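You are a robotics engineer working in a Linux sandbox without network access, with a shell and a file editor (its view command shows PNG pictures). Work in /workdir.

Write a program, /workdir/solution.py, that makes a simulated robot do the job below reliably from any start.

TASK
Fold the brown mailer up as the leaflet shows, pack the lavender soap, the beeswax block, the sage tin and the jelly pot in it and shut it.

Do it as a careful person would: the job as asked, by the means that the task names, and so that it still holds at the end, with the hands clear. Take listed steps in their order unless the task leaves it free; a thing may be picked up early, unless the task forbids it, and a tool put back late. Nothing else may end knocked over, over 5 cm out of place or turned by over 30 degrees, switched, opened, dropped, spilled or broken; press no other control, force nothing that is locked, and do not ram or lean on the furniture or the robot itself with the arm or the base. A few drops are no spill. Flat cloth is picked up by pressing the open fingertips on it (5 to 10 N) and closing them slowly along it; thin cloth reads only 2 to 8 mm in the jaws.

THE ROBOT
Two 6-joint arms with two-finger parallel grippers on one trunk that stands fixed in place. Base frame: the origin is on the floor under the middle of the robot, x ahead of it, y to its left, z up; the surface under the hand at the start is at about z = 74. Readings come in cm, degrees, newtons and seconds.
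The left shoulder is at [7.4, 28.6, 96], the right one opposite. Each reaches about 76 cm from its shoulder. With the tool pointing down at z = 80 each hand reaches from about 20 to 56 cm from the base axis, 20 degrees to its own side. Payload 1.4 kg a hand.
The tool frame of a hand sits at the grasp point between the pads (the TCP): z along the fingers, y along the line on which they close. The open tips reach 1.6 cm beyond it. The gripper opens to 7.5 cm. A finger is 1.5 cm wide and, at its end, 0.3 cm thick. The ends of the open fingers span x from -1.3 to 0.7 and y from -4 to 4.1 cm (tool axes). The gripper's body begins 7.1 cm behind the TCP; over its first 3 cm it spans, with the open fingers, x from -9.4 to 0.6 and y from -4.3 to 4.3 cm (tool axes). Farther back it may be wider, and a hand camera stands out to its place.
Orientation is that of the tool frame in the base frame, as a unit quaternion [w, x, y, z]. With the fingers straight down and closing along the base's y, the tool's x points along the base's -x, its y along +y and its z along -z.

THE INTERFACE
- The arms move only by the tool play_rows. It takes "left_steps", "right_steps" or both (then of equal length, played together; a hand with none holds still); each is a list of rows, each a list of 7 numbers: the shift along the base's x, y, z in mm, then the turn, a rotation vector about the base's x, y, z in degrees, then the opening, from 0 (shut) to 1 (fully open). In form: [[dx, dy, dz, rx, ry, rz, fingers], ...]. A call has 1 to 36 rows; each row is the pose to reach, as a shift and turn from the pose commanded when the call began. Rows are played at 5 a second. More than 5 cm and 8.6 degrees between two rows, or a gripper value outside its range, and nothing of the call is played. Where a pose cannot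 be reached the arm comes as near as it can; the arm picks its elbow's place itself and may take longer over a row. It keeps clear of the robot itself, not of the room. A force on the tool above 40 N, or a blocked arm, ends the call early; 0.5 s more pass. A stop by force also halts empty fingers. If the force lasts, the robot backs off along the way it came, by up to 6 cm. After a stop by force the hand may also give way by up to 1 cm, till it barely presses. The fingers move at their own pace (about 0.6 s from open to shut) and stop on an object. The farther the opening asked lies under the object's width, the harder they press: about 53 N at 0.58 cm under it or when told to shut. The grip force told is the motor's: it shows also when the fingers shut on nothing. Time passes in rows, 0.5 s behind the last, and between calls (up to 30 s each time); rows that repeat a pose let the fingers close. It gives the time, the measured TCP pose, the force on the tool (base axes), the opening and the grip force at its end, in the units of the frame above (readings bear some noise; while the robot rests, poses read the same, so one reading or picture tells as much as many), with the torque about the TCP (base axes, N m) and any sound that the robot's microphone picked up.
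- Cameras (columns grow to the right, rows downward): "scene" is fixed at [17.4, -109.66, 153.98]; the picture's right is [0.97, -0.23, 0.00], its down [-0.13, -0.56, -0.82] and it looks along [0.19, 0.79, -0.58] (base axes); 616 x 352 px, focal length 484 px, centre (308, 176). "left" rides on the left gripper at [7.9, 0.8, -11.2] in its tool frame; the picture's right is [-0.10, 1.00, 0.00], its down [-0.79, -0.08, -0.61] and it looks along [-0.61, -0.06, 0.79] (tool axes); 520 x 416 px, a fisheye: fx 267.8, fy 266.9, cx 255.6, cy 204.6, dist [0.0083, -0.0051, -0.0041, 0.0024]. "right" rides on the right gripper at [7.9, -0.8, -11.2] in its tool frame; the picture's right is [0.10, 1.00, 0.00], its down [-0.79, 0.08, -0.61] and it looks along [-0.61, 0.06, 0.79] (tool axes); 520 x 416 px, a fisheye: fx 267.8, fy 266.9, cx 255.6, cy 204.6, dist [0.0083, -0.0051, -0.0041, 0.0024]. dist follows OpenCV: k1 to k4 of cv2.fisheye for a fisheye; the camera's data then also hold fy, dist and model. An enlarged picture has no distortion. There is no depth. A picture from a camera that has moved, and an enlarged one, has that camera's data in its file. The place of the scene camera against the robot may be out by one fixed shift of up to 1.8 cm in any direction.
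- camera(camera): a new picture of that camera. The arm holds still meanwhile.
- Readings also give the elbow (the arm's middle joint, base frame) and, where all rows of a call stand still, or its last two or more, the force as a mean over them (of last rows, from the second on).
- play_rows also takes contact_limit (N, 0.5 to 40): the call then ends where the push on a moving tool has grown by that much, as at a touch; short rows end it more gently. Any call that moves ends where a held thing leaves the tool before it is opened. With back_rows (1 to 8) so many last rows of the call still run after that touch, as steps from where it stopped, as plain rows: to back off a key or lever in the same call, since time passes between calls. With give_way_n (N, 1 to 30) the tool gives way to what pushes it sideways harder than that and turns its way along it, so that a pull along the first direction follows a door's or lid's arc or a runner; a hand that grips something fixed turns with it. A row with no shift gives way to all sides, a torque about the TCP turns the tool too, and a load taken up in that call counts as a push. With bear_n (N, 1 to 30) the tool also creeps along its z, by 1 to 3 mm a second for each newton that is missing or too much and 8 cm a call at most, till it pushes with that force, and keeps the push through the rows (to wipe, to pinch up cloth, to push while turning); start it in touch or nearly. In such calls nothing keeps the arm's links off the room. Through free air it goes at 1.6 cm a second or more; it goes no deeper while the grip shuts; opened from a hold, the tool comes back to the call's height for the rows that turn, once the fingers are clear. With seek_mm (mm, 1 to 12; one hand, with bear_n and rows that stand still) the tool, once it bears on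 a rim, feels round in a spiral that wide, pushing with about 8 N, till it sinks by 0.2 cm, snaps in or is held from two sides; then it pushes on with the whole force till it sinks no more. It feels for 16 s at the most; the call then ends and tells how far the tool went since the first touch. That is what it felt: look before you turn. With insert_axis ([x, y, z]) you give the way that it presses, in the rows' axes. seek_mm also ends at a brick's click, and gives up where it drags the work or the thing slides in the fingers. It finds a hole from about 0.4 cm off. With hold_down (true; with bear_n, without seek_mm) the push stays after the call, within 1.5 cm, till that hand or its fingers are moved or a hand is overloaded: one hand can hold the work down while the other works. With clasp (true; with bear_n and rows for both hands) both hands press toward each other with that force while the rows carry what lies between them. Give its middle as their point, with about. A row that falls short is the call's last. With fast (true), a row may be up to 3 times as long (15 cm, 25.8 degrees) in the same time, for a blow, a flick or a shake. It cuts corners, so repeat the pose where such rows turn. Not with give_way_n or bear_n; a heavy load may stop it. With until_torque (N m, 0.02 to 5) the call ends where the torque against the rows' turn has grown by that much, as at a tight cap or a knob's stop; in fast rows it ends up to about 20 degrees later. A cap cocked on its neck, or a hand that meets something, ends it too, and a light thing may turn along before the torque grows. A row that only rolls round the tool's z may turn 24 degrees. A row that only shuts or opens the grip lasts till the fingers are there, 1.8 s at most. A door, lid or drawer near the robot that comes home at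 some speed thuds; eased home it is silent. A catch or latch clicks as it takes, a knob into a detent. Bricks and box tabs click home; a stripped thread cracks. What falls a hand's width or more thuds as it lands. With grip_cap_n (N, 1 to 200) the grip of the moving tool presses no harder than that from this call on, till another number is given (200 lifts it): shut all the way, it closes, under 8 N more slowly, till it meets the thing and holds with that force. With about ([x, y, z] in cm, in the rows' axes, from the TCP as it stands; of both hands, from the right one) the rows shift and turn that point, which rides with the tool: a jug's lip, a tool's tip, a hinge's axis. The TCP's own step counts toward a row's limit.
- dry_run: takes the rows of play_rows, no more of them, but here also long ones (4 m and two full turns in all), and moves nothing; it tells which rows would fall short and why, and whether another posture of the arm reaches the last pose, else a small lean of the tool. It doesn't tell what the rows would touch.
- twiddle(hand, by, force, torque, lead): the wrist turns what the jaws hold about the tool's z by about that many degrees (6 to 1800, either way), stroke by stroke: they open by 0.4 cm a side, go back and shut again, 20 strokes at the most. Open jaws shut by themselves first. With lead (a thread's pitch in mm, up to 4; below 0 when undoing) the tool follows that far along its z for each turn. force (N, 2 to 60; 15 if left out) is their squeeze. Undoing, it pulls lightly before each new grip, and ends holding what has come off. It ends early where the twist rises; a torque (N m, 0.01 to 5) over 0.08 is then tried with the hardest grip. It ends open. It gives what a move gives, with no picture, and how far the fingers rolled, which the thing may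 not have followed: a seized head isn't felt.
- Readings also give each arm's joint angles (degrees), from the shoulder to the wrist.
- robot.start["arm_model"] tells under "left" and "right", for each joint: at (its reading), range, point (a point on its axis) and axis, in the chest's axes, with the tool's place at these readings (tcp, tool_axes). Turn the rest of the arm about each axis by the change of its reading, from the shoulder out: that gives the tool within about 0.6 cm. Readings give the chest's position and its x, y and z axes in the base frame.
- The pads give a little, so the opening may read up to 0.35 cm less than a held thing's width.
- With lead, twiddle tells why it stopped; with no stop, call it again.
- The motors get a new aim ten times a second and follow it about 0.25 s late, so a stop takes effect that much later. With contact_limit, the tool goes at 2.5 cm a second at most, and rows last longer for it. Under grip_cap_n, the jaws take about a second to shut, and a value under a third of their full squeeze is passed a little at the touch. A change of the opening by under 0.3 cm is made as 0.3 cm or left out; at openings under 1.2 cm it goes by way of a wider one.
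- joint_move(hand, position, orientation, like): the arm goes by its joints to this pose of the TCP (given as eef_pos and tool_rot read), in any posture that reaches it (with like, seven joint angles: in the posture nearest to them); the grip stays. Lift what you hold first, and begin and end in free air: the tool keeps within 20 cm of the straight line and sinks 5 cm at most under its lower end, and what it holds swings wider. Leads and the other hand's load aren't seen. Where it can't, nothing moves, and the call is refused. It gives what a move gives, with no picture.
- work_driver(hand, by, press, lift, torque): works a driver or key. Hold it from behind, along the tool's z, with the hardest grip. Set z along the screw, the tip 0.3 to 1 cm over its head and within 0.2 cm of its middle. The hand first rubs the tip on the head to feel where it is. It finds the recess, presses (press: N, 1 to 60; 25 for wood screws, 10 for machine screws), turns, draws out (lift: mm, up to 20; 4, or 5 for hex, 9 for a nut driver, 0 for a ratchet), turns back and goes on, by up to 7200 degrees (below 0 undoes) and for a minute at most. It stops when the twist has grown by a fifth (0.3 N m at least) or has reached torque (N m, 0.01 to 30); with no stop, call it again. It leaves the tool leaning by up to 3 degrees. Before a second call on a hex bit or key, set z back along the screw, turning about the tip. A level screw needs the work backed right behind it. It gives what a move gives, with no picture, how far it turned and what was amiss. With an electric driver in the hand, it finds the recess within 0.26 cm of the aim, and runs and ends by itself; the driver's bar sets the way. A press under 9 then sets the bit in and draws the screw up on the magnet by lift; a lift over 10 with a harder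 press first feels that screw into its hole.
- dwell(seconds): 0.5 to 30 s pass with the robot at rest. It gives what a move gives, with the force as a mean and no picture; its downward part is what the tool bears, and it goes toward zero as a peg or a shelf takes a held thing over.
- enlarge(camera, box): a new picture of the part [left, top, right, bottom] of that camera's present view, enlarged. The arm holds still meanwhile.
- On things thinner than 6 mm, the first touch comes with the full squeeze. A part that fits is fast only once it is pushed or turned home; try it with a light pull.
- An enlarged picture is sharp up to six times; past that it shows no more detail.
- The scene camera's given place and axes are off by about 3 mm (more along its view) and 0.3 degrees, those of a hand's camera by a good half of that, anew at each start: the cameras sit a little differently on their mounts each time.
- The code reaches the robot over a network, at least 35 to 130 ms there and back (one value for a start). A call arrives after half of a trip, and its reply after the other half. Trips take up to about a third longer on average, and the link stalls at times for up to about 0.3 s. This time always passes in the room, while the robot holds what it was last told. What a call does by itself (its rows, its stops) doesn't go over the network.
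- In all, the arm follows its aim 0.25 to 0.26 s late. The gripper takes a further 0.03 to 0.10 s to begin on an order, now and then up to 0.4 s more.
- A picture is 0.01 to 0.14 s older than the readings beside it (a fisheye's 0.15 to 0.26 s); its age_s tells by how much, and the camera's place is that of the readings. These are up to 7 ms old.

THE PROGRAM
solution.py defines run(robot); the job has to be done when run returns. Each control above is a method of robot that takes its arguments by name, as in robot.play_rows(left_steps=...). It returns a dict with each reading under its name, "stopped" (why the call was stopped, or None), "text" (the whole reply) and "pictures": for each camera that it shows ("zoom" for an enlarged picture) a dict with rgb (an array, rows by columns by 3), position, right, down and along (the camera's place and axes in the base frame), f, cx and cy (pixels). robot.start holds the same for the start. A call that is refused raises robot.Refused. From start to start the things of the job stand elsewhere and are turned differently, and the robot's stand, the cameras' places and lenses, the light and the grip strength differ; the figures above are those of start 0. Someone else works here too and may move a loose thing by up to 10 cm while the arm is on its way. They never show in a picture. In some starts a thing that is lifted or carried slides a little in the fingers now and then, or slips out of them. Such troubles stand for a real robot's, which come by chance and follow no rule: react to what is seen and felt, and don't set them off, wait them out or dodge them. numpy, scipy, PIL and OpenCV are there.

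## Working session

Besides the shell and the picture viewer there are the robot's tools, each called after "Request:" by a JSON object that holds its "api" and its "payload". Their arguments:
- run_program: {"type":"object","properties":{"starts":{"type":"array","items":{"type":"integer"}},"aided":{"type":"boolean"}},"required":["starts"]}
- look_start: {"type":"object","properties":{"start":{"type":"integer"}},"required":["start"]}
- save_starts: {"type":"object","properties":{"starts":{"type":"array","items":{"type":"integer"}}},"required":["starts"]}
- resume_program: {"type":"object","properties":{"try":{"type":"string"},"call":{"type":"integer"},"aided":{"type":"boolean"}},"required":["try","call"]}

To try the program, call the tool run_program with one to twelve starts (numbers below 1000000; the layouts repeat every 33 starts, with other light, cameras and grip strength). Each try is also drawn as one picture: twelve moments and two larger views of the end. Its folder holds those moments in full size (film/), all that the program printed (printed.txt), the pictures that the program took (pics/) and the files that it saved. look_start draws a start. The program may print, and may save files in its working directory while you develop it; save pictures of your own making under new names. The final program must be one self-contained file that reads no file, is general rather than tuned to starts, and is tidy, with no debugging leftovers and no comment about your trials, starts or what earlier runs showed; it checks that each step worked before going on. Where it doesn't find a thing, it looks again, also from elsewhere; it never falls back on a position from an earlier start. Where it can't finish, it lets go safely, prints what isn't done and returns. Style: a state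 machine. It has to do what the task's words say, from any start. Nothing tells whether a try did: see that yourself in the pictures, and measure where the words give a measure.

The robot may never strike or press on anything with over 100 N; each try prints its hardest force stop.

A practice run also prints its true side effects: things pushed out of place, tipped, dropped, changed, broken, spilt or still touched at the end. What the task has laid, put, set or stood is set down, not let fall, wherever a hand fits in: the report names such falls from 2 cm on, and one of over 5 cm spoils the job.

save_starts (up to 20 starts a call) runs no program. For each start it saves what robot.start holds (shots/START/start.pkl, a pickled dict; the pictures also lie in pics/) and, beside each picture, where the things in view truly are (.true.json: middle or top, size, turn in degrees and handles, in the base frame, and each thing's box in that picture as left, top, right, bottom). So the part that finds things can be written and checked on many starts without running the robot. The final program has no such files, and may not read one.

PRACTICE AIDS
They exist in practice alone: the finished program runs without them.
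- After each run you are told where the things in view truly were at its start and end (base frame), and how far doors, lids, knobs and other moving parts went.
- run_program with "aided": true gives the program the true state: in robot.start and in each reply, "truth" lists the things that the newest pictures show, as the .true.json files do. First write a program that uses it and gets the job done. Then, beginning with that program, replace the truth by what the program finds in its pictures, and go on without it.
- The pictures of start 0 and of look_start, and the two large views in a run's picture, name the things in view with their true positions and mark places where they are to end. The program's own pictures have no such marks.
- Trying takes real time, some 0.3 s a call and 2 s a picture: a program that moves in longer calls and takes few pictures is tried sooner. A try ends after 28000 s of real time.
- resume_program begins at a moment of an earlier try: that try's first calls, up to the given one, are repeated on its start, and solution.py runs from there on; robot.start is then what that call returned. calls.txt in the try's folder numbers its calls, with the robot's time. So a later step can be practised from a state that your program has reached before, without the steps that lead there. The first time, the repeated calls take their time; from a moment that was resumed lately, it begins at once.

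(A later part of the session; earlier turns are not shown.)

```bash
cd /workdir/dev; cat src/a_geom.py src/d_world.py
```

```text
import contextlib
import itertools
import re
from functools import partial

import numpy as np
import cv2
from scipy.optimize import least_squares
from scipy.spatial import cKDTree
from scipy.spatial.distance import cdist
from scipy.spatial.transform import Rotation as Rot

TABLE = 74.0
CARD = 0.28
OPEN = 7.5
TIP = 1.6
X, Y, Z = np.eye(3)


# ---------------------------------------------------------------- poses

def unit(v):
    v = np.asarray(v, float)
    return v / np.linalg.norm(v)


def turn(axis, degrees):
    return cv2.Rodrigues(unit(axis) * np.radians(degrees))[0]


def turns(axis, degrees):
    return Rot.from_rotvec(np.radians(degrees)[:, None] * axis)


def angle_about(axis, a, b):
    """Degrees about a unit axis from the direction a to the direction b."""
    return np.degrees(np.arctan2(np.cross(a, b) @ axis, (a * b).sum(axis=-1) - (a @ axis) * (b @ axis)))


def rotvec(R):
    return Rot.from_matrix(R).as_rotvec()


def pose(R=None, p=(0, 0, 0)):
    T = np.eye(4)
    if R is not None:
        T[:3, :3] = R
    T[:3, 3] = p
    return T


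def inverse(T):
    return pose(T[:3, :3].T, -T[:3, :3].T @ T[:3, 3])


def apply(T, points):
    return np.asarray(points, float) @ T[:3, :3].T + T[:3, 3]


def about(point, axis, degrees):
    R = turn(axis, degrees)
    return pose(R, np.asarray(point, float) - R @ point)


def twist(x):
    """Pose from a shift (cm) and a rotation vector (radians)."""
    return pose(cv2.Rodrigues(np.asarray(x[3:6], float))[0], x[:3])


def untwist(T):
    return np.r_[T[:3, 3], rotvec(T[:3, :3])]


def blend(A, B, s):
    R = cv2.Rodrigues(s * rotvec(B[:3, :3] @ A[:3, :3].T))[0] @ A[:3, :3]
    return pose(R, A[:3, 3] + s * (B[:3, 3] - A[:3, 3]))


def gap(A, B):
    """Distance (cm) and angle (degrees) between two poses."""
    return (np.linalg.norm(A[:3, 3] - B[:3, 3]),
            np.degrees(np.linalg.norm(rotvec(B[:3, :3] @ A[:3, :3].T))))


def flat_pose(x, y, yaw, z=TABLE):
    return pose(turn(Z, yaw), (x, y, z))


def yaw_of(T):
    return np.degrees(np.arctan2(T[1, 0], T[0, 0]))


def heading(degrees):
    return np.array([np.cos(np.radians(degrees)), np.sin(np.radians(degrees)), 0.0])


def shifted(T, shift):
    return pose(p=shift) @ T


def wrap(degrees, period=360.0):
    return (degrees + period / 2) % period - period / 2


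# ---------------------------------------------------------------- the mailer
# Mailer frame: origin under the middle of the floor, x towards the lid, y to
# the left. Every panel is given as it lies in the flat blank.

def mirrored(half):
    return half + [(u, -v) for u, v in reversed(half)]


def make_panels():
    """name: (parent, point on the crease, axis of the fold, outline)."""
    panels = {
        'floor': (None, (0, 0), X, mirrored([(-6.15, 9.83), (6.15, 9.83)])),
        'front': ('floor', (-6.15, 0), Y, mirrored([(-11.35, .3), (-11.7, .8), (-12.38, 1.05), (-12.38, 9.5), (-6.15, 9.5)])),
        'back': ('floor', (6.15, 0), -Y, mirrored([(6.15, 9.5), (12.42, 9.5)])),
        'lid': ('back', (12.42, 0), -Y, mirrored([(12.42, 8.72), (24.38, 8.72)])),
        'tuck': ('lid', (24.38, 0), -Y, mirrored([(24.38, 8.15), (27.7, 8.15), (28.75, 7.85), (29.55, 7.05), (29.85, 6.0)])),
    }
    ear = [(12.2, 9.5), (12.0, 12.75), (10.63, 15.2), (6.9, 15.2), (6.48, 14.75), (6.48, 9.5)]
    wing = [(12.65, 8.72), (12.8, 9.4), (13.2, 10.4), (14.1, 11.55), (15.3, 12.55), (17.7, 14.0), (21.75, 14.0), (23.6, 8.72)]
    inner = [(-5.85, 16.81), (-5.55, 22.87), (-4.4, 22.87), (-4.2, 23.17), (-2.2, 23.17), (-2.0, 22.87),
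             (2.0, 22.87), (2.2, 23.17), (4.2, 23.17), (4.4, 22.87), (5.55, 22.87), (5.85, 16.81)]
    for side, s in (('L', 1), ('R', -1)):
        for name, parent, crease, outline in (
                ('outer' + side, 'floor', 9.83, [(-6.25, 9.83), (-6.25, 16.12), (6.25, 16.12), (6.25, 9.83)]),
                ('top' + side, 'outer' + side, 16.12, [(-5.87, 16.12), (-5.87, 16.81), (5.87, 16.81), (5.87, 16.12)]),
                ('inner' + side, 'top' + side, 16.81, inner),
                ('frontear' + side, 'front', 9.5, [(-u, v) for u, v in ear]),
                ('backear' + side, 'back', 9.5, ear),
                ('wing' + side, 'lid', 8.72, wing)):
            panels[name] = (parent, (0, s * crease), s * X, [(u, s * v) for u, v in outline])
    return {name: (parent, np.array([*crease, CARD / 2]), axis, np.array(outline, float))
            for name, (parent, crease, axis, outline) in panels.items()}


PANELS = make_panels()
NAMES = list(PANELS)


def panel_poses(angles):
    """For each panel, the pose that carries it from the flat blank to its folded place."""
    poses = {}
    for name, (parent, crease, axis, _) in PANELS.items():
        poses[name] = np.eye(4) if parent is None else poses[parent] @ about(crease, axis, angles.get(name, 0.0))
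    return poses


def inside_outline(outline, points):
    a, b = outline, np.roll(outline, -1, axis=0)
    u, v = points[:, :1], points[:, 1:2]
    spans = (a[:, 1] > v) != (b[:, 1] > v)
    slope = (b[:, 0] - a[:, 0]) / np.where(b[:, 1] == a[:, 1], 1.0, b[:, 1] - a[:, 1])
    return (spans & (u < a[:, 0] + (v - a[:, 1]) * slope)).sum(axis=1) % 2 == 1


# ---------------------------------------------------------------- cameras

class View:
    """One picture with its lens and its place as the robot reads it."""

    def __init__(self, picture):
        self.rgb = np.asarray(picture['rgb'])
        self.height, self.width = self.rgb.shape[:2]
        self.f = np.array([picture['f'], picture.get('fy', picture['f'])], float)
        self.centre = np.array([picture['cx'], picture['cy']], float)
        self.dist = np.array(picture['dist'], float) if picture.get('model') == 'fisheye' else None
        axes = np.array([picture['right'], picture['down'], picture['along']], float).T
        self.read_pose = pose(Rot.from_matrix(axes).as_matrix(), picture['position'])

    def bent(self, theta):
        k, t = self.dist, theta * theta
        return theta * (1 + t * (k[0] + t * (k[1] + t * (k[2] + t * k[3]))))

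    def project(self, P):
        """Pixels of points given in the camera's frame."""
        if self.dist is None:
            return self.centre + self.f * P[..., :2] / np.maximum(P[..., 2:], 1e-3)
        r = np.maximum(np.hypot(P[..., 0], P[..., 1]), 1e-9)
        return self.centre + self.f * P[..., :2] * (self.bent(np.arctan2(r, P[..., 2])) / r)[..., None]

    def rays(self, pixels):
        q = (np.asarray(pixels, float) - self.centre) / self.f
        if self.dist is None:
            d = np.concatenate([q, np.ones(q.shape[:-1] + (1,))], axis=-1)
            return d / np.linalg.norm(d, axis=-1, keepdims=True)
        r = np.maximum(np.hypot(q[..., 0], q[..., 1]), 1e-9)
        theta = np.array(r)
        for _ in range(5):
            theta += r - self.bent(theta)
        return np.concatenate([q * (np.sin(theta) / r)[..., None], np.cos(theta)[..., None]], axis=-1)


# ---------------------------------------------------------------- what the robot believes

SIDES = ('left', 'right')
SIGN = {'left': 1, 'right': -1}
OTHER = {'left': 'right', 'right': 'left'}
OFFSET_SPREAD = np.array([0.6, 1.5, 2.5, 3.5, 2.0, 2.5])
PLAY_SPREAD = np.array([0.15, 0.3, 0.4, 0.55, 0.4, 0.75])
JOINT_FRICTION = np.array([0.18, 1.1, 0.7, 0.8, 0.7, 0.95])
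JOINT_STIFFNESS = np.array([80.0, 80, 80, 10, 10, 10])
FOUND, SURE = 0.4, 0.58
BOX, FOLDS = slice(36, 42), slice(42, 42 + len(NAMES))


def read_pose(reply, side):
    w, x, y, z = reply[side + '_tool_rot']
    return pose(Rot.from_quat([x, y, z, w]).as_matrix(), reply[side + '_eef_pos'])


class Belief:
    """Kalman estimate of each arm's errors (joint offsets, foot, tool, play in the
    gears), of the mailer's pose and of its fold angles."""

    def __init__(self, chains):
        self.chains = chains
        self.box = flat_pose(38, 0, 0)
        self.x = np.zeros(FOLDS.stop)
        arm = np.r_[OFFSET_SPREAD, [1.2] * 3, [0.3] * 3, PLAY_SPREAD]
        self.P = np.diag(np.r_[arm, arm, 20, 20, 0.02, 0.001, 0.001, 1.0, [0.2] * len(NAMES)] ** 2)
        for side in SIDES:
            q, _ = chains[side].solve(pose(turn(Z, -30 * SIGN[side]) @ np.diag([-1.0, 1, -1]), (35, 12 * SIGN[side], 85)))
            J = self.arm_jacobian(side, q, self.tool(side, q)[:3, 3])[:3]
            self.P = np.linalg.inv(np.linalg.inv(self.P) + J.T @ J / 0.6 ** 2)

    def copy(self):
        other = object.__new__(Belief)
        other.chains, other.box, other.x, other.P = self.chains, self.box.copy(), self.x.copy(), self.P.copy()
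        return other

    def errors(self, side):
        x = self.x[18 * SIDES.index(side):]
        return x[:6] + x[12:18], x[6:9], x[9:12]

    def tool(self, side, q):
        """Where the tool truly is at these joint readings."""
        joints, foot, tip = self.errors(side)
        return pose(p=foot) @ self.chains[side].forward(q + joints)[0] @ pose(p=tip)

    def joints_for(self, side, T, near):
        """The joint readings at which the tool is at a pose, or as nearly as it can be."""
        joints, foot, tip = self.errors(side)
        chain, goal = self.chains[side], pose(p=-foot) @ T @ pose(p=-tip)
        q, room = chain.solve(goal, None if near is None else near + joints)
        if room <= -90 or chain.room(q - joints) < 2.5:
            q = chain.nearest(goal, q if near is None else near + joints, chain.range + joints[:, None] + (2.5, -2.5))
        return q - joints

    def postures(self, side, poses):
        """Joint readings for many poses at once, and how far (degrees) they stay from their ends."""
        joints, foot, tip = self.errors(side)
        chain = self.chains[side]
        Q, near = chain.postures(pose(p=-foot) @ poses @ pose(p=-tip))
        return Q - joints, np.where(near, chain.room(Q - joints), -90.0)

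    def arm_jacobian(self, side, q, point):
        """Shift and turn (base axes) of a point on the hand for each entry of the state."""
        joints, foot, _ = self.errors(side)
        T, points, axes = self.chains[side].forward(q + joints)
        J, k = np.zeros((6, len(self.x))), 18 * SIDES.index(side)
        J[:, k:k + 6] = J[:, k + 12:k + 18] = np.vstack([np.cross(axes, point - foot - points).T, axes.T]) * np.pi / 180
        J[:3, k + 6:k + 9] = np.eye(3)
        J[:3, k + 9:k + 12] = T[:3, :3]
        return J

    def camera(self, side, q, mount):
        """A hand camera's pose in the mailer's frame, and how it changes with the state."""
        C = self.tool(side, q) @ mount
        J = self.arm_jacobian(side, q, C[:3, 3])
        axes = self.box[:3, :3]
        J[:3, 36:39] = -axes
        J[:3, 39:42] = -np.cross(axes.T, C[:3, 3] - self.box[:3, 3]).T
        J[3:, 39:42] = -axes
        return inverse(self.box) @ C, np.vstack([C[:3, :3].T @ J[:3], C[:3, :3].T @ J[3:]])

    def shifted(self, dx):
        other = self.copy()
        other.x = self.x + dx
        other.x[BOX] = 0
        other.box = self.box @ twist(dx[BOX])
        return other

    def measured(self, row, miss, spread):
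        gain = self.P @ row / (row @ self.P @ row + spread ** 2)
        other = self.shifted(gain * miss)
        other.P = self.P - np.outer(gain, row @ self.P)
        return other

    @property
    def angles(self):
        return dict(zip(NAMES, self.x[FOLDS]))

    @property
    def doubts(self):
        return dict(zip(NAMES, np.sqrt(np.diag(self.P)[FOLDS])))

    def reset(self, i, spread):
        self.P[i, :] = self.P[:, i] = 0
        self.P[i, i] = spread ** 2

    def expect(self, name, angle, spread):
        i = FOLDS.start + NAMES.index(name)
        self.x[i] = angle
        self.reset(i, spread)

    def loosen(self, names, spread):
        for name in names:
            self.expect(name, self.angles[name], max(spread, self.doubts[name]))

    def forget_place(self, shift, degrees):
        for i, spread in ((36, shift), (37, shift), (41, np.radians(degrees))):
            self.reset(i, spread)

    def nudged(self, shift, degrees):
        """The mailer may have slid by about this much."""
        for i, spread in ((36, shift), (37, shift), (41, np.radians(degrees))):
            self.P[i, i] += spread ** 2

    def joints_moved(self, side, travel):
        """The play in a joint is taken up anew as it moves."""
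        k = 18 * SIDES.index(side) + 12
        keep = np.ones(len(self.x))
        keep[k:k + 6] = np.exp(-np.abs(travel) / 6.0)
        self.x *= keep
        self.P = self.P * np.outer(keep, keep)
        self.P[range(k, k + 6), range(k, k + 6)] += (1 - keep[k:k + 6] ** 2) * PLAY_SPREAD ** 2


def refine(prior, dx, shot, panels, reaches):
    """Draws the belief onto the edges of these panels; gives the change, its information and each panel's share of matched edges."""
    view, dx = shot['view'], dx.copy()
    information = total = np.linalg.inv(prior.P)
    matched, seen = np.zeros(len(NAMES)), np.zeros(len(NAMES))
    for reach in reaches:
        now = prior.shifted(dx)
        camera, by_state = now.camera(shot['side'], shot['q'], shot['mount'])
        edges = visible_edges(view, camera, now.angles)
        edges = subset(edges, panels[edges['panel']] & (edges['outline'] | (reach <= 4)))
        if len(edges['panel']) < 10:
            continue
        s = edge_strength(view, edges, reach)
        k = np.clip(s.argmax(axis=1), 1, 2 * reach - 1)
        n = np.arange(len(k))
        a, b, c = s[n, k - 1], s[n, k], s[n, k + 1]
        miss = k - reach + np.clip(0.5 * (a - c) / np.minimum(a - 2 * b + c, -1e-6), -1, 1)
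        trust = trust_in(b) * (a > 0) * (c > 0)
        by_camera, by_angle = edge_slopes(view, camera, now.angles, edges)
        J = by_camera @ by_state
        J[:, FOLDS] = by_angle
        step = np.zeros(len(dx))
        for scale in (reach, reach / 2, reach / 4):
            w = trust / (1 + ((miss - J @ step) / max(scale, 0.8)) ** 2) ** 2 / np.where(edges['outline'], 4, 16)
            total = information + J.T @ (w[:, None] * J)
            step = np.linalg.solve(total, J.T @ (w * miss) - information @ dx)
        dx += step
        matched = np.bincount(edges['panel'], trust * (np.abs(miss - J @ step) < 1.8), len(NAMES))
        seen = np.bincount(edges['panel'], s[:, reach] > 0, len(NAMES))
    return dx, total, matched, seen


def support(view, camera, angles):
    """For each fold, how many of the edges that tell its angle the picture bears out, and how many it should."""
    edges = visible_edges(view, camera, angles)
    s = edge_strength(view, edges, 2)
    telling = np.minimum(np.abs(edge_slopes(view, camera, angles, edges)[1]) / 0.4, 1) ** 2 * (s.min(axis=1, initial=1) > 0)[:, None]
    return trust_in(s.max(axis=1, initial=0)) @ telling, telling.sum(axis=0)


def misjudged(belief, shot):
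    """The raised folds for which a picture clearly shows another angle than is believed."""
    camera, angles, better = belief.camera(shot['side'], shot['q'], shot['mount'])[0], belief.angles, {}
    for k in np.flatnonzero(ANCESTORS @ np.abs(belief.x[FOLDS]) > 5):
        def borne_out(angle):
            found, due = support(shot['view'], camera, {**angles, **better, NAMES[k]: angle})
            return found[k] - 0.55 * due[k]
        now = borne_out(angles[NAMES[k]])
        if now < -1:
            best = max((a for a in angles[NAMES[k]] + np.arange(-44, 45, 2) if a > -20), key=borne_out)
            if borne_out(best) > max(5, now + 10):
                better[NAMES[k]] = best
    return better


def observe(prior, shot):
    """The belief after one picture, and the share of the mailer's edges that it found (None where too few are in view)."""
    result, share = fitted(prior, shot)
    better = misjudged(result, shot)
    if better and share is not None:
        prior = prior.copy()
        for name, angle in better.items():
            prior.expect(name, angle, 4)
        result, share = max((result, share), fitted(prior, shot), key=lambda fit: fit[1] or 0)
    return result, share


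def fitted(prior, shot):
    view = shot['view']
    doubtful = np.sqrt(np.diag(prior.P)[FOLDS]) > 2.6
    sure = ~(ANCESTORS & doubtful).any(axis=1)
    dx = np.zeros(len(prior.x))
    camera, J = prior.camera(shot['side'], shot['q'], shot['mount'])
    edges = visible_edges(view, camera, prior.angles)
    edges = subset(edges, edges['outline'] & sure[edges['panel']])
    if len(edges['panel']) >= 15:
        S = J @ prior.P @ J.T
        by_camera, _ = edge_slopes(view, camera, prior.angles, edges)
        if np.median(dots(by_camera @ S, by_camera)) > 4.0 ** 2:
            dx = prior.P @ J.T @ np.linalg.solve(S + np.diag([1e-4] * 3 + [1e-6] * 3), best_camera_shift(view, edges, S))
        dx = refine(prior, dx, shot, sure, (8, 5, 3))[0]
    now = prior.shifted(dx)
    camera, angles = now.camera(shot['side'], shot['q'], shot['mount'])[0], now.angles
    for k in np.flatnonzero(doubtful):
        name, mean, doubt = NAMES[k], prior.angles[NAMES[k]], prior.doubts[NAMES[k]]
        offsets = np.arange(0, min(2.7 * doubt, 100), 1.5 if ANCESTORS[:, k].sum() > 3 else 3.0)
        offsets = [d for d in np.r_[offsets, -offsets[1:]] if -25 < mean + d < 185]
        angles[name] = mean + max(offsets, key=lambda d: agreement(view, camera, {**angles, name: mean + d}) - 0.7 * (d / doubt) ** 2)
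        dx[FOLDS.start + k] = angles[name] - mean
    panels = np.ones(len(NAMES), bool)
    for reaches in ((4, 3), (3, 3)):
        dx, total, matched, seen = refine(prior, dx, shot, panels, reaches)
        if reaches[0] == 4:
            share = matched.sum() / seen.sum() if seen.sum() >= 25 else None
            for k in np.flatnonzero(doubtful):
                if matched @ ANCESTORS[:, k] < 4 + 0.3 * seen @ ANCESTORS[:, k]:
                    panels &= ~ANCESTORS[:, k]
                    dx[FOLDS.start + k] = 0
    result = prior.shifted(dx)
    result.P = np.linalg.inv(total)
    return result, share
```

```bash
cd /workdir/dev; cat src/f_plan.py
```

```text
# ---------------------------------------------------------------- keeping clear of things

PLATE_FRONT, PLATE_TOP = 15.0, 90.5
BLADE = ((1.2, -0.5, 0.4), (0.0, -1.5, 0.55), (-1.5, -2.8, 1.0), (-3.0, -4.0, 1.5), (-4.4, -5.4, 2.1), (-5.6, -8.2, 2.3))


def hand_balls(width):
    """Balls (x, y, z, radius; tool frame) that fill the hand, the fingers first."""
    fingers = [(x, s * min(width / 2 + t / 2, 4.3 - t / 2), z, max(t / 2, 0.3))
               for z, far, t in BLADE for s in (1, -1)
               for x in np.linspace(0.65 - max(t / 2, 0.3), far, 2 + int(-far / 1.8))]
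    body = [(x, y, -7.55, 1.25) for x in (-8.3, -5.7, -3.1, -0.5) for y in (-3.2, -1.1, 1.1, 3.2)]
    wrist = [(-4.45, 0, z, 3.2) for z in (-11.0, -14.5, -18.0)]
    camera = [(7.9, 0, -11.2, 2.2), (4.5, 0, -11.3, 1.0), (2.5, 0, -11.3, 1.0), (0, 0, -11.3, 1.5)]
    return np.array(fingers + body + wrist + camera), len(fingers)


def arm_balls(belief, side, Q, width, load=None):
    """Centres (postures, balls, 3) and radii of the balls that fill hand and forearm."""
    joints, foot, tip = belief.errors(side)
    R, p, points, axes = belief.chains[side].forward_many(np.atleast_2d(Q) + joints)
    balls, _ = hand_balls(width)
    if load is not None:
        balls = np.vstack([balls, load])
    s = np.linspace(0, 1, 6)[None, :, None]
    centres = np.concatenate([np.einsum('nij,mj->nmi', R, balls[:, :3] + tip) + p[:, None],
                              points[:, 2:3] * (1 - s) + points[:, 3:4] * s,
                              points[:, 4:5] + np.array([0.0, 3.8])[:, None] * axes[:, 4:5]], axis=1) + foot
    return centres, np.r_[balls[:, 3], 6.5, 6.5, 6.0, 5.2, 4.4, 4.4, 3.8, 4.3]


def room_needed(width, count):
    """Room (cm) that each of an arm's balls should keep from the things; none for the fingertips."""
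    balls, _ = hand_balls(width)
    away = np.hypot(balls[:, 0], TIP - balls[:, 2])
    return np.r_[np.where(away < 2.0, 0.0, np.minimum(0.13 * away, 1.3)), np.full(count - len(balls), 1.5)]


def penalty(ratio):
    """Small where there is more room than needed (ratio 1), steep where there is none."""
    return np.exp(np.minimum(3 * (0.5 - ratio), 8))


def make_panel_points(step=0.7):
    grid = np.stack(np.meshgrid(np.arange(-13, 31, step), np.arange(-24, 24, step)), -1).reshape(-1, 2)
    points = {}
    for i, name in enumerate(NAMES):
        inner = grid[inside_outline(PANELS[name][3], grid)]
        points[name] = np.vstack([np.c_[inner, np.full(len(inner), CARD / 2)], EDGE_PLACE[EDGE_PANEL == i]])
    return points


PANEL_POINTS = make_panel_points()


def mailer_points(box, angles, names=NAMES):
    poses = panel_poses(angles)
    return np.vstack([apply(box @ poses[name], PANEL_POINTS[name]) for name in names])


def tree_of(points):
    return cKDTree(points, leafsize=32, balanced_tree=False, compact_nodes=False)


def room_to(tree, centres, radii, enough=4.0):
    """Per posture and ball, the room to a tree's nearest point, up to what is enough."""
    room, bounds = np.zeros(centres.shape[:2]), np.ceil(radii + enough)
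    for bound in np.unique(bounds):
        room[:, bounds == bound] = tree.query(centres[:, bounds == bound], distance_upper_bound=bound)[0]
    return np.minimum(room - radii, enough)


def room_to_plate(centres, radii):
    beyond = np.maximum(centres[..., [0, 2]] - (PLATE_FRONT, PLATE_TOP), 0)
    return (np.linalg.norm(beyond, axis=-1) - radii).min(axis=-1)


def room_between(centres, radii, others):
    """Per posture, the room between its balls and other balls (x, y, z, radius)."""
    room, k = np.full(len(centres), 8.0), radii > 0.5
    for radius in np.unique(others[:, 3]):
        room = np.minimum(room, room_to(tree_of(others[others[:, 3] == radius, :3]), centres[:, k], radii[k] + radius, 8.0).min(axis=1))
    return room


class Route:
    """Finds a way in joint space that keeps one arm off the table, the robot and a cloud of points."""

    def __init__(self, belief, side, width, cloud, other, load=None):
        self.belief, self.side, self.width, self.load = belief, side, width, load
        self.tree, self.other = tree_of(cloud), other
        self.range = belief.chains[side].range + (6, -6)
        self.random = np.random.default_rng(0)

    def room(self, Q):
        """Per posture: room (cm) to the things, the table, the robot's plate and the other arm."""
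        centres, radii = arm_balls(self.belief, self.side, Q, self.width, self.load)
        things = room_to(self.tree, centres, radii, 3.0).min(axis=1)
        table = (centres[..., 2] - radii).min(axis=1) - TABLE
        return np.c_[things, table, room_to_plate(centres, radii), room_between(centres, radii, self.other)]

    def free(self, a, b):
        count = 2 + int(np.abs(b - a) @ (0.9, 0.9, 0.8, 0.5, 0.4, 0.25) / 1.2)
        Q = a + np.linspace(0, 1, count)[:, None] * (b - a)
        need = np.tile((2.2, 2.0, 1.0, 3.5), (count, 1))
        for end, room in self.ends:
            away = np.abs(Q - end) @ (0.7, 0.7, 0.6, 0.4, 0.3, 0.15)
            need = np.minimum(need, room - 0.25 + 0.12 * np.maximum(away[:, None] - 3, 0))
        return (self.room(Q[::4]) >= need[::4]).all() and (self.room(Q) >= need).all()

    def find(self, start, goal):
        self.ends = list(zip((start, goal), self.room(np.array([start, goal]))))
        if self.free(start, goal):
            return [start, goal]
        trees = [[[start]], [[goal]]]
        for attempt in range(700):
            mine, theirs = trees[attempt % 2], trees[1 - attempt % 2]
            spread = np.array([14, 14, 16, 18, 18, 20]) * min(0.4 + attempt / 60, 2.0)
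            aim = start + self.random.random() * (goal - start) + spread * self.random.normal(size=6)
            aim = np.clip(aim, *self.range.T)
            branch = min(mine, key=lambda path: np.abs(path[-1] - aim).sum())
            reach = np.abs(aim - branch[-1]).max()
            aim = branch[-1] + (aim - branch[-1]) * min(1.0, self.random.uniform(4, 40) / reach)
            if not self.free(branch[-1], aim):
                continue
            mine.append(branch + [aim])
            for path in sorted(theirs, key=lambda path: np.abs(path[-1] - aim).sum())[:2]:
                if self.free(aim, path[-1]):
                    whole = mine[-1] + path[::-1]
                    return self.shortened(whole if attempt % 2 == 0 else whole[::-1])
        return None

    def shortened(self, path):
        for _ in range(2):
            path = [a + s * (b - a) for a, b in zip(path, path[1:]) for s in (0, 0.5)] + [path[-1]]
            short, i = [path[0]], 0
            while i < len(path) - 1:
                i = next((j for j in range(len(path) - 1, i + 1, -1) if self.free(path[i], path[j])), i + 1)
                short.append(path[i])
            path = short
        return path


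# ---------------------------------------------------------------- choosing how a hand stands

AWKWARD = 3.0
NOTHING = np.zeros((0, 4))
EYE, SIGHT = np.array([7.9, 0, -11.2]), unit([-0.3, 0, 1])


def hand(tip, along, back):
    """Tool pose with the fingers' ends at tip, pointing along, the camera's side towards back."""
    z = unit(along)
    x = unit(np.asarray(back, float) - z * np.dot(back, z))
    return pose(np.array([x, np.cross(z, x), z]).T, np.asarray(tip, float) - TIP * z)


def pad(tip, along, back, push, width):
    """The same for the open finger whose inner face leads in the direction of push."""
    T = hand(tip, along, back)
    return T @ pose(p=np.sign(T[:3, 1] @ push) * width / 2 * Y)


def drawn_back(T, distance):
    return T @ pose(p=-distance * Z)


def leaning(towards, degrees):
    """Finger direction: down, leaning by degrees towards a heading."""
    return heading(towards) * np.sin(np.radians(degrees)) - Z * np.cos(np.radians(degrees))


def slanting(ahead, left):
    """Finger direction: down, leaning by these degrees towards x and towards y."""
    return unit([np.tan(np.radians(ahead)), np.tan(np.radians(left)), -1])


def make_attitudes():
    """Turns of a hand: fingers down or leaning by up to 70 degrees, rolled in steps of 20."""
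    return np.array([turn(heading(towards + 90), -lean) @ turn(Z, back) @ np.diag([1.0, -1, -1])
                     for lean in range(0, 71, 10)
                     for towards in np.linspace(0, 360, max(1, round(36 * np.sin(np.radians(lean)))), endpoint=False)
                     for back in range(0, 360, 20)])


ATTITUDES = make_attitudes()


def touching(point, towards, attitudes=ATTITUDES):
    """Poses, one for each attitude, in which the shut fingertips touch this point as they push towards a direction."""
    poses = np.tile(np.eye(4), (len(attitudes), 1, 1))
    slopes = towards @ attitudes[:, :, :2]
    corner = np.einsum('nij,nj->ni', attitudes[:, :, :2], np.clip(8 * slopes, -1, 1) * (0.6, 0.3))
    poses[:, :3, :3] = attitudes
    poses[:, :3, 3] = point - corner - TIP * attitudes[:, :, 2]
    return poses


def viewing(point, distance, attitudes=ATTITUDES):
    """Poses, one for each attitude, in which the hand's camera has a free view of a point."""
    poses = np.tile(np.eye(4), (len(attitudes), 1, 1))
    poses[:, :3, :3] = attitudes
    poses[:, :3, 3] = point - attitudes @ (EYE + distance * SIGHT)
    return poses


class Station:
    """Poses (mailer frame) among which a hand is to choose at one point of its way. folds: the fold angles that
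    will have changed by then; spare: the panels that the hand is to touch there; place: where the mailer will have got to."""

    def __init__(self, poses, grip=0.0, push=(0, 0, 0), folds=None, spare=(), dislike=0.0, place=None):
        self.poses, self.grip, self.push, self.place = np.array(poses), grip, np.array(push, float), place
        self.folds, self.spare, self.dislike = folds or {}, spare, dislike + np.zeros(len(poses))

    def way(self, i):
        return Way(self.poses[i], self.grip, self.push)


class Course:
    """The pose that a hand has chosen at each of its stations, and the greatest awkwardness among them."""

    def __init__(self, side, stations, picks, cost):
        self.side, self.stations, self.picks, self.cost = side, stations, picks, cost
        self.ways = [station.way(i) for station, i in zip(stations, picks)]


class Planner(Body):
    """Chooses poses and routes that keep clear of the mailer, the other things and the robot."""

    def __init__(self, robot):
        super().__init__(robot)
        self.cloud = np.array([[200.0, 0, 0]])

    def balls(self, side, Q=None, width=None):
        arm = self.arms[side]
        Q = np.vstack([arm.q, arm.braced(arm.aim, arm.push)]) if Q is None else Q
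        centres, radii = arm_balls(self.belief, side, Q, arm.width if width is None else width)
        balls = np.c_[centres.reshape(-1, 3), np.tile(radii, len(centres))]
        return balls[balls[:, 3] > 0.5]

    def swept(self, course):
        """Balls that fill the room which an arm takes up along its course."""
        box, balls = self.belief.box, []
        for way in course.ways:
            q = self.belief.postures(course.side, box @ way.T[None])[0]
            balls.append(self.balls(course.side, np.vstack([q, self.arms[course.side].braced(q, box[:3, :3] @ way.push)]), way.grip))
        balls = np.vstack(balls)
        return balls[np.unique(np.round(balls * (1, 1, 1, 10)), axis=0, return_index=True)[1]]

    def mailer(self, folds=None, spare=(), place=None):
        return mailer_points(self.belief.box if place is None else place, {**self.belief.angles, **(folds or {})},
                             [name for name in NAMES if name not in spare])

    def wake(self, course):
        """Points that fill the room through which the card swings along a course."""
        marks = [{**self.belief.angles, **station.folds} for station in course.stations]
        points = np.vstack([self.mailer({name: a[name] + s * (b[name] - a[name]) for name in a})
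                            for a, b in zip(marks, marks[1:]) if a != b for s in np.linspace(0, 1, 7)] + [self.mailer()])
        return points[np.unique(np.round(points) @ (1, 1e3, 1e6), return_index=True)[1]]

    def awkwardness(self, side, station, others=NOTHING, cloud=NOTHING[:, :3], wanted=True):
        """For each pose of a station, a cost that grows as it nears the joints' ends, the things, the robot or other balls."""
        arm, box = self.arms[side], self.belief.box if station.place is None else station.place
        Q, room = self.belief.postures(side, box @ station.poses)
        braced = arm.braced(Q, box[:3, :3] @ station.push)
        room = np.minimum(room, arm.chain.room(braced) + 2)
        total = np.full(len(Q), np.inf)
        i = np.flatnonzero((room > 3) & np.isfinite(station.dislike) & wanted)
        if not len(i):
            return total
        centres, radii = arm_balls(self.belief, side, Q[i], station.grip)
        need = room_needed(station.grip, len(radii))
        k = need > 0
        card = tree_of(np.vstack([self.mailer(station.folds, station.spare, box), cloud]))
        free = np.minimum(room_to(card, centres[:, k], radii[k] + CARD / 2, 2 * need[k]), centres[:, k, 2] - TABLE - radii[k])
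        cost = penalty(room[i] / 14) + penalty((free / need[k]).min(axis=1)) + station.dislike[i]
        keep = cost < max(cost.min(), AWKWARD) + 2
        i, cost, centres = i[keep], cost[keep], centres[keep]
        free = room_to(tree_of(self.cloud), centres, radii)
        cost += penalty((free / np.maximum(need, 0.4)).min(axis=1))
        centres, radii = np.concatenate([centres, arm_balls(self.belief, side, braced[i], station.grip)[0]], axis=1), np.r_[radii, radii]
        cost += penalty((room_to_plate(centres, radii) - 1) / 2)
        for part in np.array_split(np.argsort(cost), 1 + len(i) * len(others) // 200000):
            if cost[part[0]] < total.min():
                total[i[part]] = cost[part] + penalty((room_between(centres[part], radii, others) - 1.5) / 3)
        return total

    def plan_rigid(self, side, stations, **surroundings):
        """The course that takes the same pose of each station, with the least awkwardness."""
        costs = []
        for station in stations:
            costs.append(self.awkwardness(side, station, wanted=np.isfinite(costs[-1]) if costs else True, **surroundings))
        best = int(np.argmin(np.mean(costs, axis=0) + np.max(costs, axis=0)))
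        return Course(side, stations, [best] * len(stations), max(cost[best] for cost in costs))

    def plan_supple(self, side, stations, **surroundings):
        """The course with the least awkwardness and turning in all."""
        costs = [self.awkwardness(side, station, **surroundings) for station in stations]
        usable = [np.argsort(cost)[:max(1, min(500, np.isfinite(cost).sum()))] for cost in costs]
        quats = [Rot.from_matrix(station.poses[i, :3, :3]).as_quat() for station, i in zip(stations, usable)]
        total, came = costs[0][usable[0]], []
        for k in range(1, len(stations)):
            turned = 2 * np.degrees(np.arccos(np.minimum(np.abs(quats[k - 1] @ quats[k].T), 1)))
            paths = total[:, None] + (turned / 32) ** 2 + np.maximum(turned - 35, 0)
            came.append(paths.argmin(axis=0))
            total = paths.min(axis=0) + costs[k][usable[k]]
        chain = [int(total.argmin())]
        for step in reversed(came):
            chain.insert(0, step[chain[0]])
        picks = [i[k] for i, k in zip(usable, chain)]
        return Course(side, stations, picks, max(total.min() / len(stations), *(cost[i] for cost, i in zip(costs, picks))))

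    def route(self, side, way, load=None):
        """Postures that take one tool through free air to a pose (base frame); None if no way is found."""
        arm = self.arms[side]
        width = max(arm.grip if way.grip is None else way.grip, arm.width)
        route = Route(self.belief, side, width, np.vstack([self.cloud, self.mailer()]), self.balls(OTHER[side]), load)
        return route.find(arm.aim, self.posture(side, way.T))
```

```bash
cd /workdir/dev; cat src/h_look.py; cat src/l_job.py
```

```text
# ---------------------------------------------------------------- moving about and looking

SURVEY = (42, 2), (34, 30), (56, 28)
WIDER_SURVEY = (24, 46), (46, 48), (62, 12), (30, 14)


class Lookout(Planner):
    """Moves the hands in the mailer's frame, and keeps track of the mailer and the goods."""

    def __init__(self, robot):
        super().__init__(robot)
        self.things = make_things()
        self.busy = set()
        self.lenses = {side: View(robot.start['pictures'][side]) for side in SIDES}
        self.mounts = {side: inverse(self.arms[side].read_pose) @ self.lenses[side].read_pose for side in SIDES}
        self.far_end = 58.0
        self.mind()

    def here(self, side):
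        return inverse(self.belief.box) @ self.tool(side)

    def meant(self, side):
        return inverse(self.belief.box) @ self.aimed(side)

    def tip(self, side):
        return apply(self.here(side), TIP * Z)

    def go(self, paths, **options):
        return self.move({side: [way.carried(self.belief.box) for way in ways(path)] for side, path in paths.items()}, **options)

    def grip(self, side, width, **options):
        """Opens or shuts the fingers and waits till they stand still."""
        for _ in range(4):
            before = self.arms[side].width
            self.go({side: Way(self.meant(side), width)}, hold=3, **options)
            if abs(self.arms[side].width - width) < 0.35 or abs(self.arms[side].width - before) < 0.05:
                return

    def bring(self, side, way, load=None):
        """Takes a hand to a pose through free air; the other hand makes room if it is idle."""
        way, other = way.carried(self.belief.box), OTHER[side]
        centres, radii = arm_balls(self.belief, side, self.posture(side, way.T), OPEN)
        if room_between(centres, radii, self.balls(other))[0] < 5:
            self.retire(other)
        path = self.route(side, way, load)
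        if path is None and other not in self.busy:
            self.retire(other)
            path = self.route(side, way, load)
        if path is None or not self.follow(side, path, self.arms[side].grip if way.grip is None else way.grip):
            raise Trouble(f'the {side} hand did not get to {np.round(way.T[:3, 3], 1)}')

    def retire(self, side):
        s = SIGN[side]
        way = Way(hand((31, 32 * s, TABLE + 22), leaning(-50 * s, 28), heading(150 * s)))
        if side not in self.busy and gap(way.T, self.aimed(side))[0] > 1.5:
            path = self.route(side, way)
            if path is None or not self.follow(side, path, 0):
                raise Trouble(f'the {side} hand cannot get out of the way')

    def reach_for(self, side, T):
        """Moves a hand straight towards a pose, as far as the arm reaches."""
        start = self.meant(side)
        for s in np.linspace(1, 0.1, 10):
            with contextlib.suppress(Trouble):
                return self.go({side: blend(start, T, s)}, speed=1.5)

    def mind(self, but=None, only=None):
        """Has the hands keep off the goods, and off whatever stands behind the place where the blank lay."""
        goods = [thing.points() for thing in (self.things if only is None else only) if thing.pose is not None and thing is not but]
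        behind = np.array([(self.far_end + 2 + 0.6 * z, y, TABLE + z) for y in range(-34, 35, 2) for z in range(0, 30, 2)])
        for thing in self.things:
            if thing.pose is not None:
                behind = behind[np.linalg.norm(behind - thing.pose[:3, 3], axis=1) > 8]
        self.cloud = np.vstack([behind] + goods)

    def sight(self, shot):
        return shot['view'], self.belief.tool(shot['side'], shot['q']) @ shot['mount']

    def overlook(self, side, point, distance, slant=0):
        """A picture from above a point (base frame), or from so many degrees off the vertical."""
        poses = viewing(np.array(point, float), distance)
        moved = np.abs(self.belief.postures(side, poses)[0] - self.arms[side].q).max(axis=1)
        off = np.degrees(np.arccos(-(ATTITUDES @ SIGHT)[:, 2])) - slant
        course = self.plan_rigid(side, [Station(inverse(self.belief.box) @ poses, dislike=(off / 36) ** 2 + moved / 300)])
        if course.cost < AWKWARD:
            self.bring(side, course.ways[0])
        return self.shoot(side)

    def doubt(self):
        """Allows that the mailer has slid a little, and that the folds last worked on did not come out as expected."""
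        self.belief.nudged(1.2, 4)
        self.belief.loosen([name for name, doubt in self.belief.doubts.items() if doubt > 6.5], 35)
        self.belief.loosen([name for name, angle in self.belief.angles.items() if abs(angle) > 5], 6)

    def watch(self, side):
        """Looks at the mailer from where a hand is; it must lie about where it was."""
        shot = self.shoot(side)
        share = self.digest(shot)
        if share is not None and share < FOUND:
            self.doubt()
            if (self.digest(shot, SURE) or 0) < SURE:
                raise Trouble('the mailer is not where it was')
        return shot

    def locate_mailer(self, shots, shift, degrees):
        """Searches these pictures for the mailer; tells whether it was found."""
        before = self.belief.copy()
        if shift:
            self.belief.box = search_mailer([self.sight(shot) for shot in shots], self.belief.angles, self.belief.box, shift, degrees)
        self.belief.forget_place(2.0, 4.0)
        if max(self.digest(shot) or 0 for shot in shots) > SURE:
            return True
        self.belief = before
        return False

    def locate_goods(self, shots):
        """Takes each missing thing to lie where these pictures agree best that it does."""
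        for thing in reversed(self.things):
            if thing.pose is None:
                taken = np.array([other.pose[:3, 3] for other in self.things if other.pose is not None] + [0 * Z])
                found = [(place, score) for shot in shots for place, score in thing.sightings(*self.sight(shot))
                         if cdist([place[:3, 3]], taken).min() > 3.2]
                if found:
                    places, scores = map(np.array, zip(*found))
                    votes = (cdist(places[:, :2, 3], places[:, :2, 3]) < 4.5) * scores ** 2
                    near = votes[votes.sum(axis=1).argmax()]
                    if near.sum() > thing.least ** 2:
                        thing.pose = flat_pose(*(near @ places[:, :2, 3] / near.sum()), yaw_of(places[near.argmax()]))

    def clearness(self, side, T, name, angle):
        """How much a hand's camera would tell of a fold."""
        view, camera, angles = self.lenses[side], T @ self.mounts[side], {**self.belief.angles, name: angle}
        edges = visible_edges(view, camera, angles)
        edges = subset(edges, edges['pixel'][:, 1] < 160 + 1.4 * np.abs(edges['pixel'][:, 0] - view.centre[0]))
        balls = self.balls(OTHER[side])
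        centres = apply(inverse(self.belief.box @ camera), balls[:, :3])
        along = np.clip(edges['point'] @ centres.T / dots(edges['point'], edges['point'])[:, None], 0, 1)
        edges = subset(edges, (np.linalg.norm(along[..., None] * edges['point'][:, None] - centres, axis=2) > balls[:, 3] + 0.5).all(axis=1))
        slopes = np.minimum(np.abs(edge_slopes(view, camera, angles, edges)[1][:, NAMES.index(name)]), 1)
        return slopes ** 2 @ np.where(edges['outline'], 1, 0.4) * min(edges['outline'].sum() / 80, 1)

    def vantage(self, side, name, used):
        """A pose from which a fold shows well, unlike those that were used."""
        angle = self.belief.angles[name]
        middle = apply(panel_poses(self.belief.angles)[name], PANEL_POINTS[name].mean(axis=0))
        station = Station(viewing(middle, 25))
        cost = self.awkwardness(side, station, self.balls(OTHER[side]))
        cost += np.abs(self.belief.postures(side, self.belief.box @ station.poses)[0] - self.arms[side].q).max(axis=1) / 200
        cost += 3 * (tree_of(self.mailer()).query(apply(self.belief.box, station.poses[:, :3, 3]))[0] < 5)
        for T in used:
            cost += 3 * (ATTITUDES @ SIGHT @ (T[:3, :3] @ SIGHT) > 0.9)
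        order = np.argsort(cost)[:max(1, (cost < 1.3).sum())]
        picks = order[np.unique(np.round(3.5 * ATTITUDES[order] @ SIGHT), axis=0, return_index=True)[1]]
        return station.poses[min(picks, key=lambda i: cost[i] - sum(np.log(0.3 + self.clearness(side, station.poses[i], name, a))
                                                                    for a in (angle, angle - 20)))]

    def inspect(self, side, name):
        """Measures a fold, from new places till a picture agrees with what was expected or with another picture."""
        guesses, used = [(self.belief.angles[name], max(1.5 * self.belief.doubts[name], 6))], []
        for _ in range(4):
            used.append(self.vantage(side, name, used))
            self.bring(side, Way(used[-1], 0))
            self.belief.expect(name, guesses[0][0], 35)
            self.watch(side)
            angle = self.belief.angles[name]
            if self.belief.doubts[name] < 6:
                if any(abs(angle - guess) < within for guess, within in guesses):
                    return angle
                guesses.append((angle, 6))
        self.belief.expect(name, guesses[-1][0], 8)
        return guesses[-1][0]


# ---------------------------------------------------------------- the job

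TRIES = dict(survey=4, clear=12, back_wall=14, front_wall=9, ears=12, side_walls=22, wings=10, pack=16, tuck=4, shut=4)


def beyond(point, low, high):
    """How far a point lies outside a rectangle."""
    return np.linalg.norm(point[:2] - np.clip(point[:2], low, high))


def wing_touch(side, holds):
    return Touch(side, 'wing' + SUFFIX[side], (19.5, 10.3 * SIGN[side]), holds, sidelong=True)


class Job(Packer):
    """The states of the job. Each does one step towards its goal, measures what came of it and names the next state."""

    def __init__(self, robot):
        super().__init__(robot)
        self.overview, self.prier = [], None
        self.nudges, self.parked = set(), {}

    def look_round(self, points):
        return [self.overlook(side, (x, y * SIGN[side], TABLE), 36) for x, y in points for side in SIDES]

    def find_goods(self):
        for points in (SURVEY, WIDER_SURVEY):
            if any(thing.pose is None for thing in self.things):
                self.let_go()
                self.locate_goods(self.look_round(points))
                self.mind()
        missing = [thing.name for thing in self.things if thing.pose is None]
        if missing:
            raise Trouble('not found: ' + ', '.join(missing))

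    def gauge(self, side, name):
        """Measures a fold that was just bent."""
        self.watch(side)
        angle = self.inspect(side, name)
        self.most[name] = ELASTIC + angle / KEPT if angle > 3 else 0.0

    def crease(self, name, touches, to, dwell, **options):
        """Folds a crease far over so that it stays, each time a little farther."""
        side = self.bend(name, touches, to + self.extra[name], dwell, **options)
        self.insist(name)
        return side

    def wall_touches(self, wall, sides, overfold):
        """The ways to push a wall inwards; to fold it far over, the mailer is held at its side."""
        holds = [(side, FLOOR_SPOTS) for side in sides if not overfold] + [(side, self.side_spots(OTHER[side])) for side in sides]
        if wall == 'back':
            return [Touch(side, 'lid', (u, 8.2 * SIGN[side]), spots, sidelong=True) for u in (19.5, 17) for side, spots in holds]
        return [Touch(side, 'front', (-10.35, (5.5 if spots is FLOOR_SPOTS else -3) * SIGN[side]), spots) for side, spots in holds]

    def keep_on_bench(self, shift=2.0, degrees=7):
        """Takes the mailer to the bench if it lies farther off than this."""
        for _ in range(3):
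            if np.greater(gap(self.belief.box, BENCH), (shift, degrees)).any():
                self.haul(BENCH)

    def survey(self):
        shots = self.look_round(SURVEY)
        if not self.locate_mailer(shots[:2], 20, 180) and not self.locate_mailer(shots + self.look_round(WIDER_SURVEY), 20, 180):
            raise Trouble('not found: the mailer')
        self.far_end = self.mailer()[:, 0].max()
        self.overview = shots
        self.locate_goods(shots)
        self.mind()
        self.find_goods()
        return 'clear'

    def prying_cost(self, side, things):
        self.mind(only=things)
        cost = max(self.plan_ear_flick(side).cost, self.plan_pry(side).cost,
                   self.plan_push(wing_touch(side, []), 'back', stages(16, 140, 30), 1.9).cost)
        self.mind()
        return cost

    def elbow_room(self, place):
        """How far a place is from the way of the mailer to the bench, and from the hands there."""
        swept = [apply(inverse(blend(self.belief.box, BENCH, s)), place) for s in np.linspace(0, 1, 8)]
        room = [beyond(point, -half, half) for point in swept for half in np.array([(12.5, 15.3), (6.3, 23.2)])]
        return min(room + [beyond(swept[-1], (-2, -25), (5, 25)), beyond(swept[-1], (-16, -18), (13, 18))])

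    def parking_places(self, thing):
        """Places (mailer frame) on the bare table that are out of the way."""
        s, places = np.sign(thing.pose[1, 3] - self.belief.box[1, 3]), []
        others = [other.pose[:3, 3] for other in self.things if other is not thing and other.pose is not None] + [0 * Z]
        for place in np.array([(x, y * s, TABLE) for x in range(27, 61, 3) for y in range(30, 55, 3)]):
            ring = place + np.vstack([circle(5), circle(12)])
            bare = np.max([sample(view.bare, view.project(apply(inverse(camera), ring))[None])[0] for view, camera in map(self.sight, self.overview)], axis=0)
            near = apply(inverse(self.belief.box), place) * (1, SIGN[self.prier], 1)
            if bare.mean() > 0.9 and cdist([place], others).min() > 9.5 and self.elbow_room(place) > 6 and beyond(near, (4, 10), (27, 29)) > 4:
                places.append(place)
        if not places:
            raise Trouble(f'there is no free place for the {thing.name}')
        places.sort(key=lambda place: np.hypot(place[0] - 42, place[1] - 33 * s) + 0.3 * np.linalg.norm(place - thing.pose[:3, 3]))
        return [inverse(self.belief.box) @ flat_pose(x, y, np.degrees(np.arctan2(y - 30 * s, x - 6))) for x, y, _ in places[:2]]

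    def in_the_way(self, side):
        free = self.prying_cost(side, [])
        return free, [thing for thing in self.things if thing.pose is not self.parked.get(thing.name)
                      and (self.elbow_room(thing.pose[:3, 3]) < 5 or self.prying_cost(side, [thing]) > free + 0.3)]

    def clear(self):
        """Sets aside the goods that lie where the mailer or the hands must go."""
        if not self.carried:
            self.find_goods()
            plans = {side: self.in_the_way(side) for side in ([self.prier] if self.prier else SIDES)}
            self.prier = min(plans, key=lambda side: plans[side][0] + 0.25 * len(plans[side][1]))
            if not plans[self.prier][1]:
                return 'back_wall'
            thing = max(plans[self.prier][1], key=lambda thing: abs(thing.pose[1, 3]))
            self.take_up(thing, self.parking_places(thing))
        thing = self.carried
        self.set_down(self.parking_places(thing))
        self.parked[thing.name] = thing.pose
        return 'clear'

    def back_wall(self):
        side, back = self.prier, self.belief.angles['back']
        ear = 'backear' + SUFFIX[side]
        if back < 12 and self.belief.angles[ear] < 6:
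            self.flick_ear(side)
            self.gauge(side, ear)
            return 'back_wall'
        if back < 12:
            self.pry(side)
        elif back < 30:
            self.bend('back', [wing_touch(side, FLOOR_SPOTS)], 80, 5, off=1.9, force=28)
            self.extra['back'] = 0.0
        elif back < 79:
            try:
                side = self.crease('back', self.wall_touches('back', (side, OTHER[side]), True), 148, 25, off=3, force=28)
            except NoRoom:
                self.haul(blend(self.belief.box, BENCH, 0.45))
                return 'back_wall'
            self.belief.expect(ear, 0, 7)
        else:
            return 'front_wall'
        self.belief.loosen([ear, 'wing' + SUFFIX[side]], 6)
        self.belief.loosen(['lid'], 2)
        self.gauge(side, 'back')
        return 'back_wall'

    def front_wall(self):
        self.keep_on_bench()
        front = self.belief.angles['front']
        if front < 30:
            side = OTHER[self.prier]
            self.scoop_front(side)
        elif front < 81:
            side = self.crease('front', self.wall_touches('front', self.free_first(), True), 148, 25, force=28)
        else:
            return 'ears'
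        self.gauge(side, 'front')
        return 'front_wall'

    def ears(self):
        self.keep_on_bench()
        for side, (wall, u) in itertools.product(self.free_first(), (('front', -8.2), ('back', 8.2))):
            ear = wall + 'ear' + SUFFIX[side]
            if self.belief.angles[ear] < 76:
                self.crease(ear, [Touch(side, ear, (u, 13.5 * SIGN[side]), FLOOR_SPOTS)], 148, 15, force=24)
                self.belief.loosen([wall], 6)
                self.gauge(side, ear)
                return 'ears'
        return 'side_walls'

    def side_walls(self):
        sides = [side for side in self.free_first() if side not in self.locked]
        if not sides:
            return 'wings'
        angles = self.belief.angles
        side = max(sides, key=lambda side: angles['outer' + SUFFIX[side]] > 22)
        outer, wing = 'outer' + SUFFIX[side], 'wing' + SUFFIX[side]
        slack = [wall for wall in ('front', 'back') if angles[wall] < 84 and wall not in self.nudges]
        if angles[wing] > 13:
            self.gauge(self.bend(wing, [Touch(hand, wing, (18.6, 12.8 * SIGN[side]), FLOOR_SPOTS) for hand in (side, OTHER[side])], -28), wing)
        elif slack:
            self.nudges.add(slack[0])
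            self.gauge(self.bend(slack[0], self.wall_touches(slack[0], (side, OTHER[side]), False), 98), slack[0])
        elif angles[outer] < 22:
            self.raise_flap(side)
            self.gauge(side, outer)
        else:
            self.nudges.clear()
            if self.roll(side) | self.press_home(side):
                self.locked.add(side)
            else:
                self.belief.loosen(flap_of(side), 30)
                self.inspect(side, outer)
        return 'side_walls'

    def wings(self):
        self.keep_on_bench()
        for side in self.free_first():
            wing = 'wing' + SUFFIX[side]
            if self.belief.angles[wing] < 40:
                self.turn_wing(side)
            elif self.belief.angles[wing] < 80:
                side = self.crease(wing, [Touch(hand, wing, (18.6, 12.8 * SIGN[side]), FLOOR_SPOTS) for hand in (side, OTHER[side])], 150, 15)
            else:
                continue
            self.belief.loosen(['lid'], 3)
            self.gauge(side, wing)
            return 'wings'
        return 'pack'

    def packed(self, thing):
        return thing.pose is not None and np.linalg.norm(apply(inverse(self.belief.box), thing.pose[:3, 3])[:2] - SLOTS[thing.name]) < 2.0

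    def pack(self):
        if not self.carried:
            self.find_goods()
            loose = [thing for thing in self.things if not self.packed(thing)]
            if not loose:
                return 'tuck'
            self.take_up(loose[0], [slot_of(loose[0])])
        self.set_down([slot_of(self.carried)])
        return 'pack'

    def tuck(self):
        if self.belief.angles['tuck'] > 35:
            return 'shut'
        self.keep_on_bench(1.5, 6)
        self.gauge(self.turn_tuck(), 'tuck')
        return 'tuck'

    def shut(self):
        self.inspect(self.shut_lid(), 'lid')
        return 'done'

    def loosen_hands(self):
        """Stops pushing, lets go of the mailer and draws both hands clear; what is carried stays in the fingers."""
        self.holder = None
        for side in sorted(SIDES, key=lambda side: -self.arms[side].push[2]):
            if side != self.carrier:
                self.anchor(side)
                if side in self.busy:
                    self.grip(side, min(self.arms[side].width + 1.5, OPEN), grip_cap_n=200)
                self.reach_for(side, shifted(drawn_back(self.meant(side), 5), Z))
        self.busy &= {self.carrier}
        for side in SIDES:
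            self.retire(side)

    def recover(self):
        if self.carried:
            self.check_grip()
        self.loosen_hands()
        if self.overview:
            self.doubt()
            shots = [self.overlook(side, self.belief.box[:3, 3], 36, 25) for side in SIDES if side != self.carrier]
            if not any(self.locate_mailer(shots, *reach) for reach in ((0, 0), (10, 30), (20, 180))):
                raise Trouble('not found: the mailer')

    def work(self):
        state, tries, upsets = 'survey', dict.fromkeys(TRIES, 0), 0
        while state != 'done' and tries[state] < TRIES[state] and upsets < 5:
            try:
                if upsets:
                    self.recover()
                tries[state], upsets = tries[state] + 1, 0
                state = getattr(self, state)()
            except (Trouble, self.robot.Refused) as trouble:
                print(f'{state}: {trouble}')
                upsets += 1
        with contextlib.suppress(Trouble, self.robot.Refused):
            self.loosen_hands()
        if state != 'done':
            print('Not done:', ', '.join(list(TRIES)[list(TRIES).index(state):]))


def run(robot):
    Job(robot).work()
```

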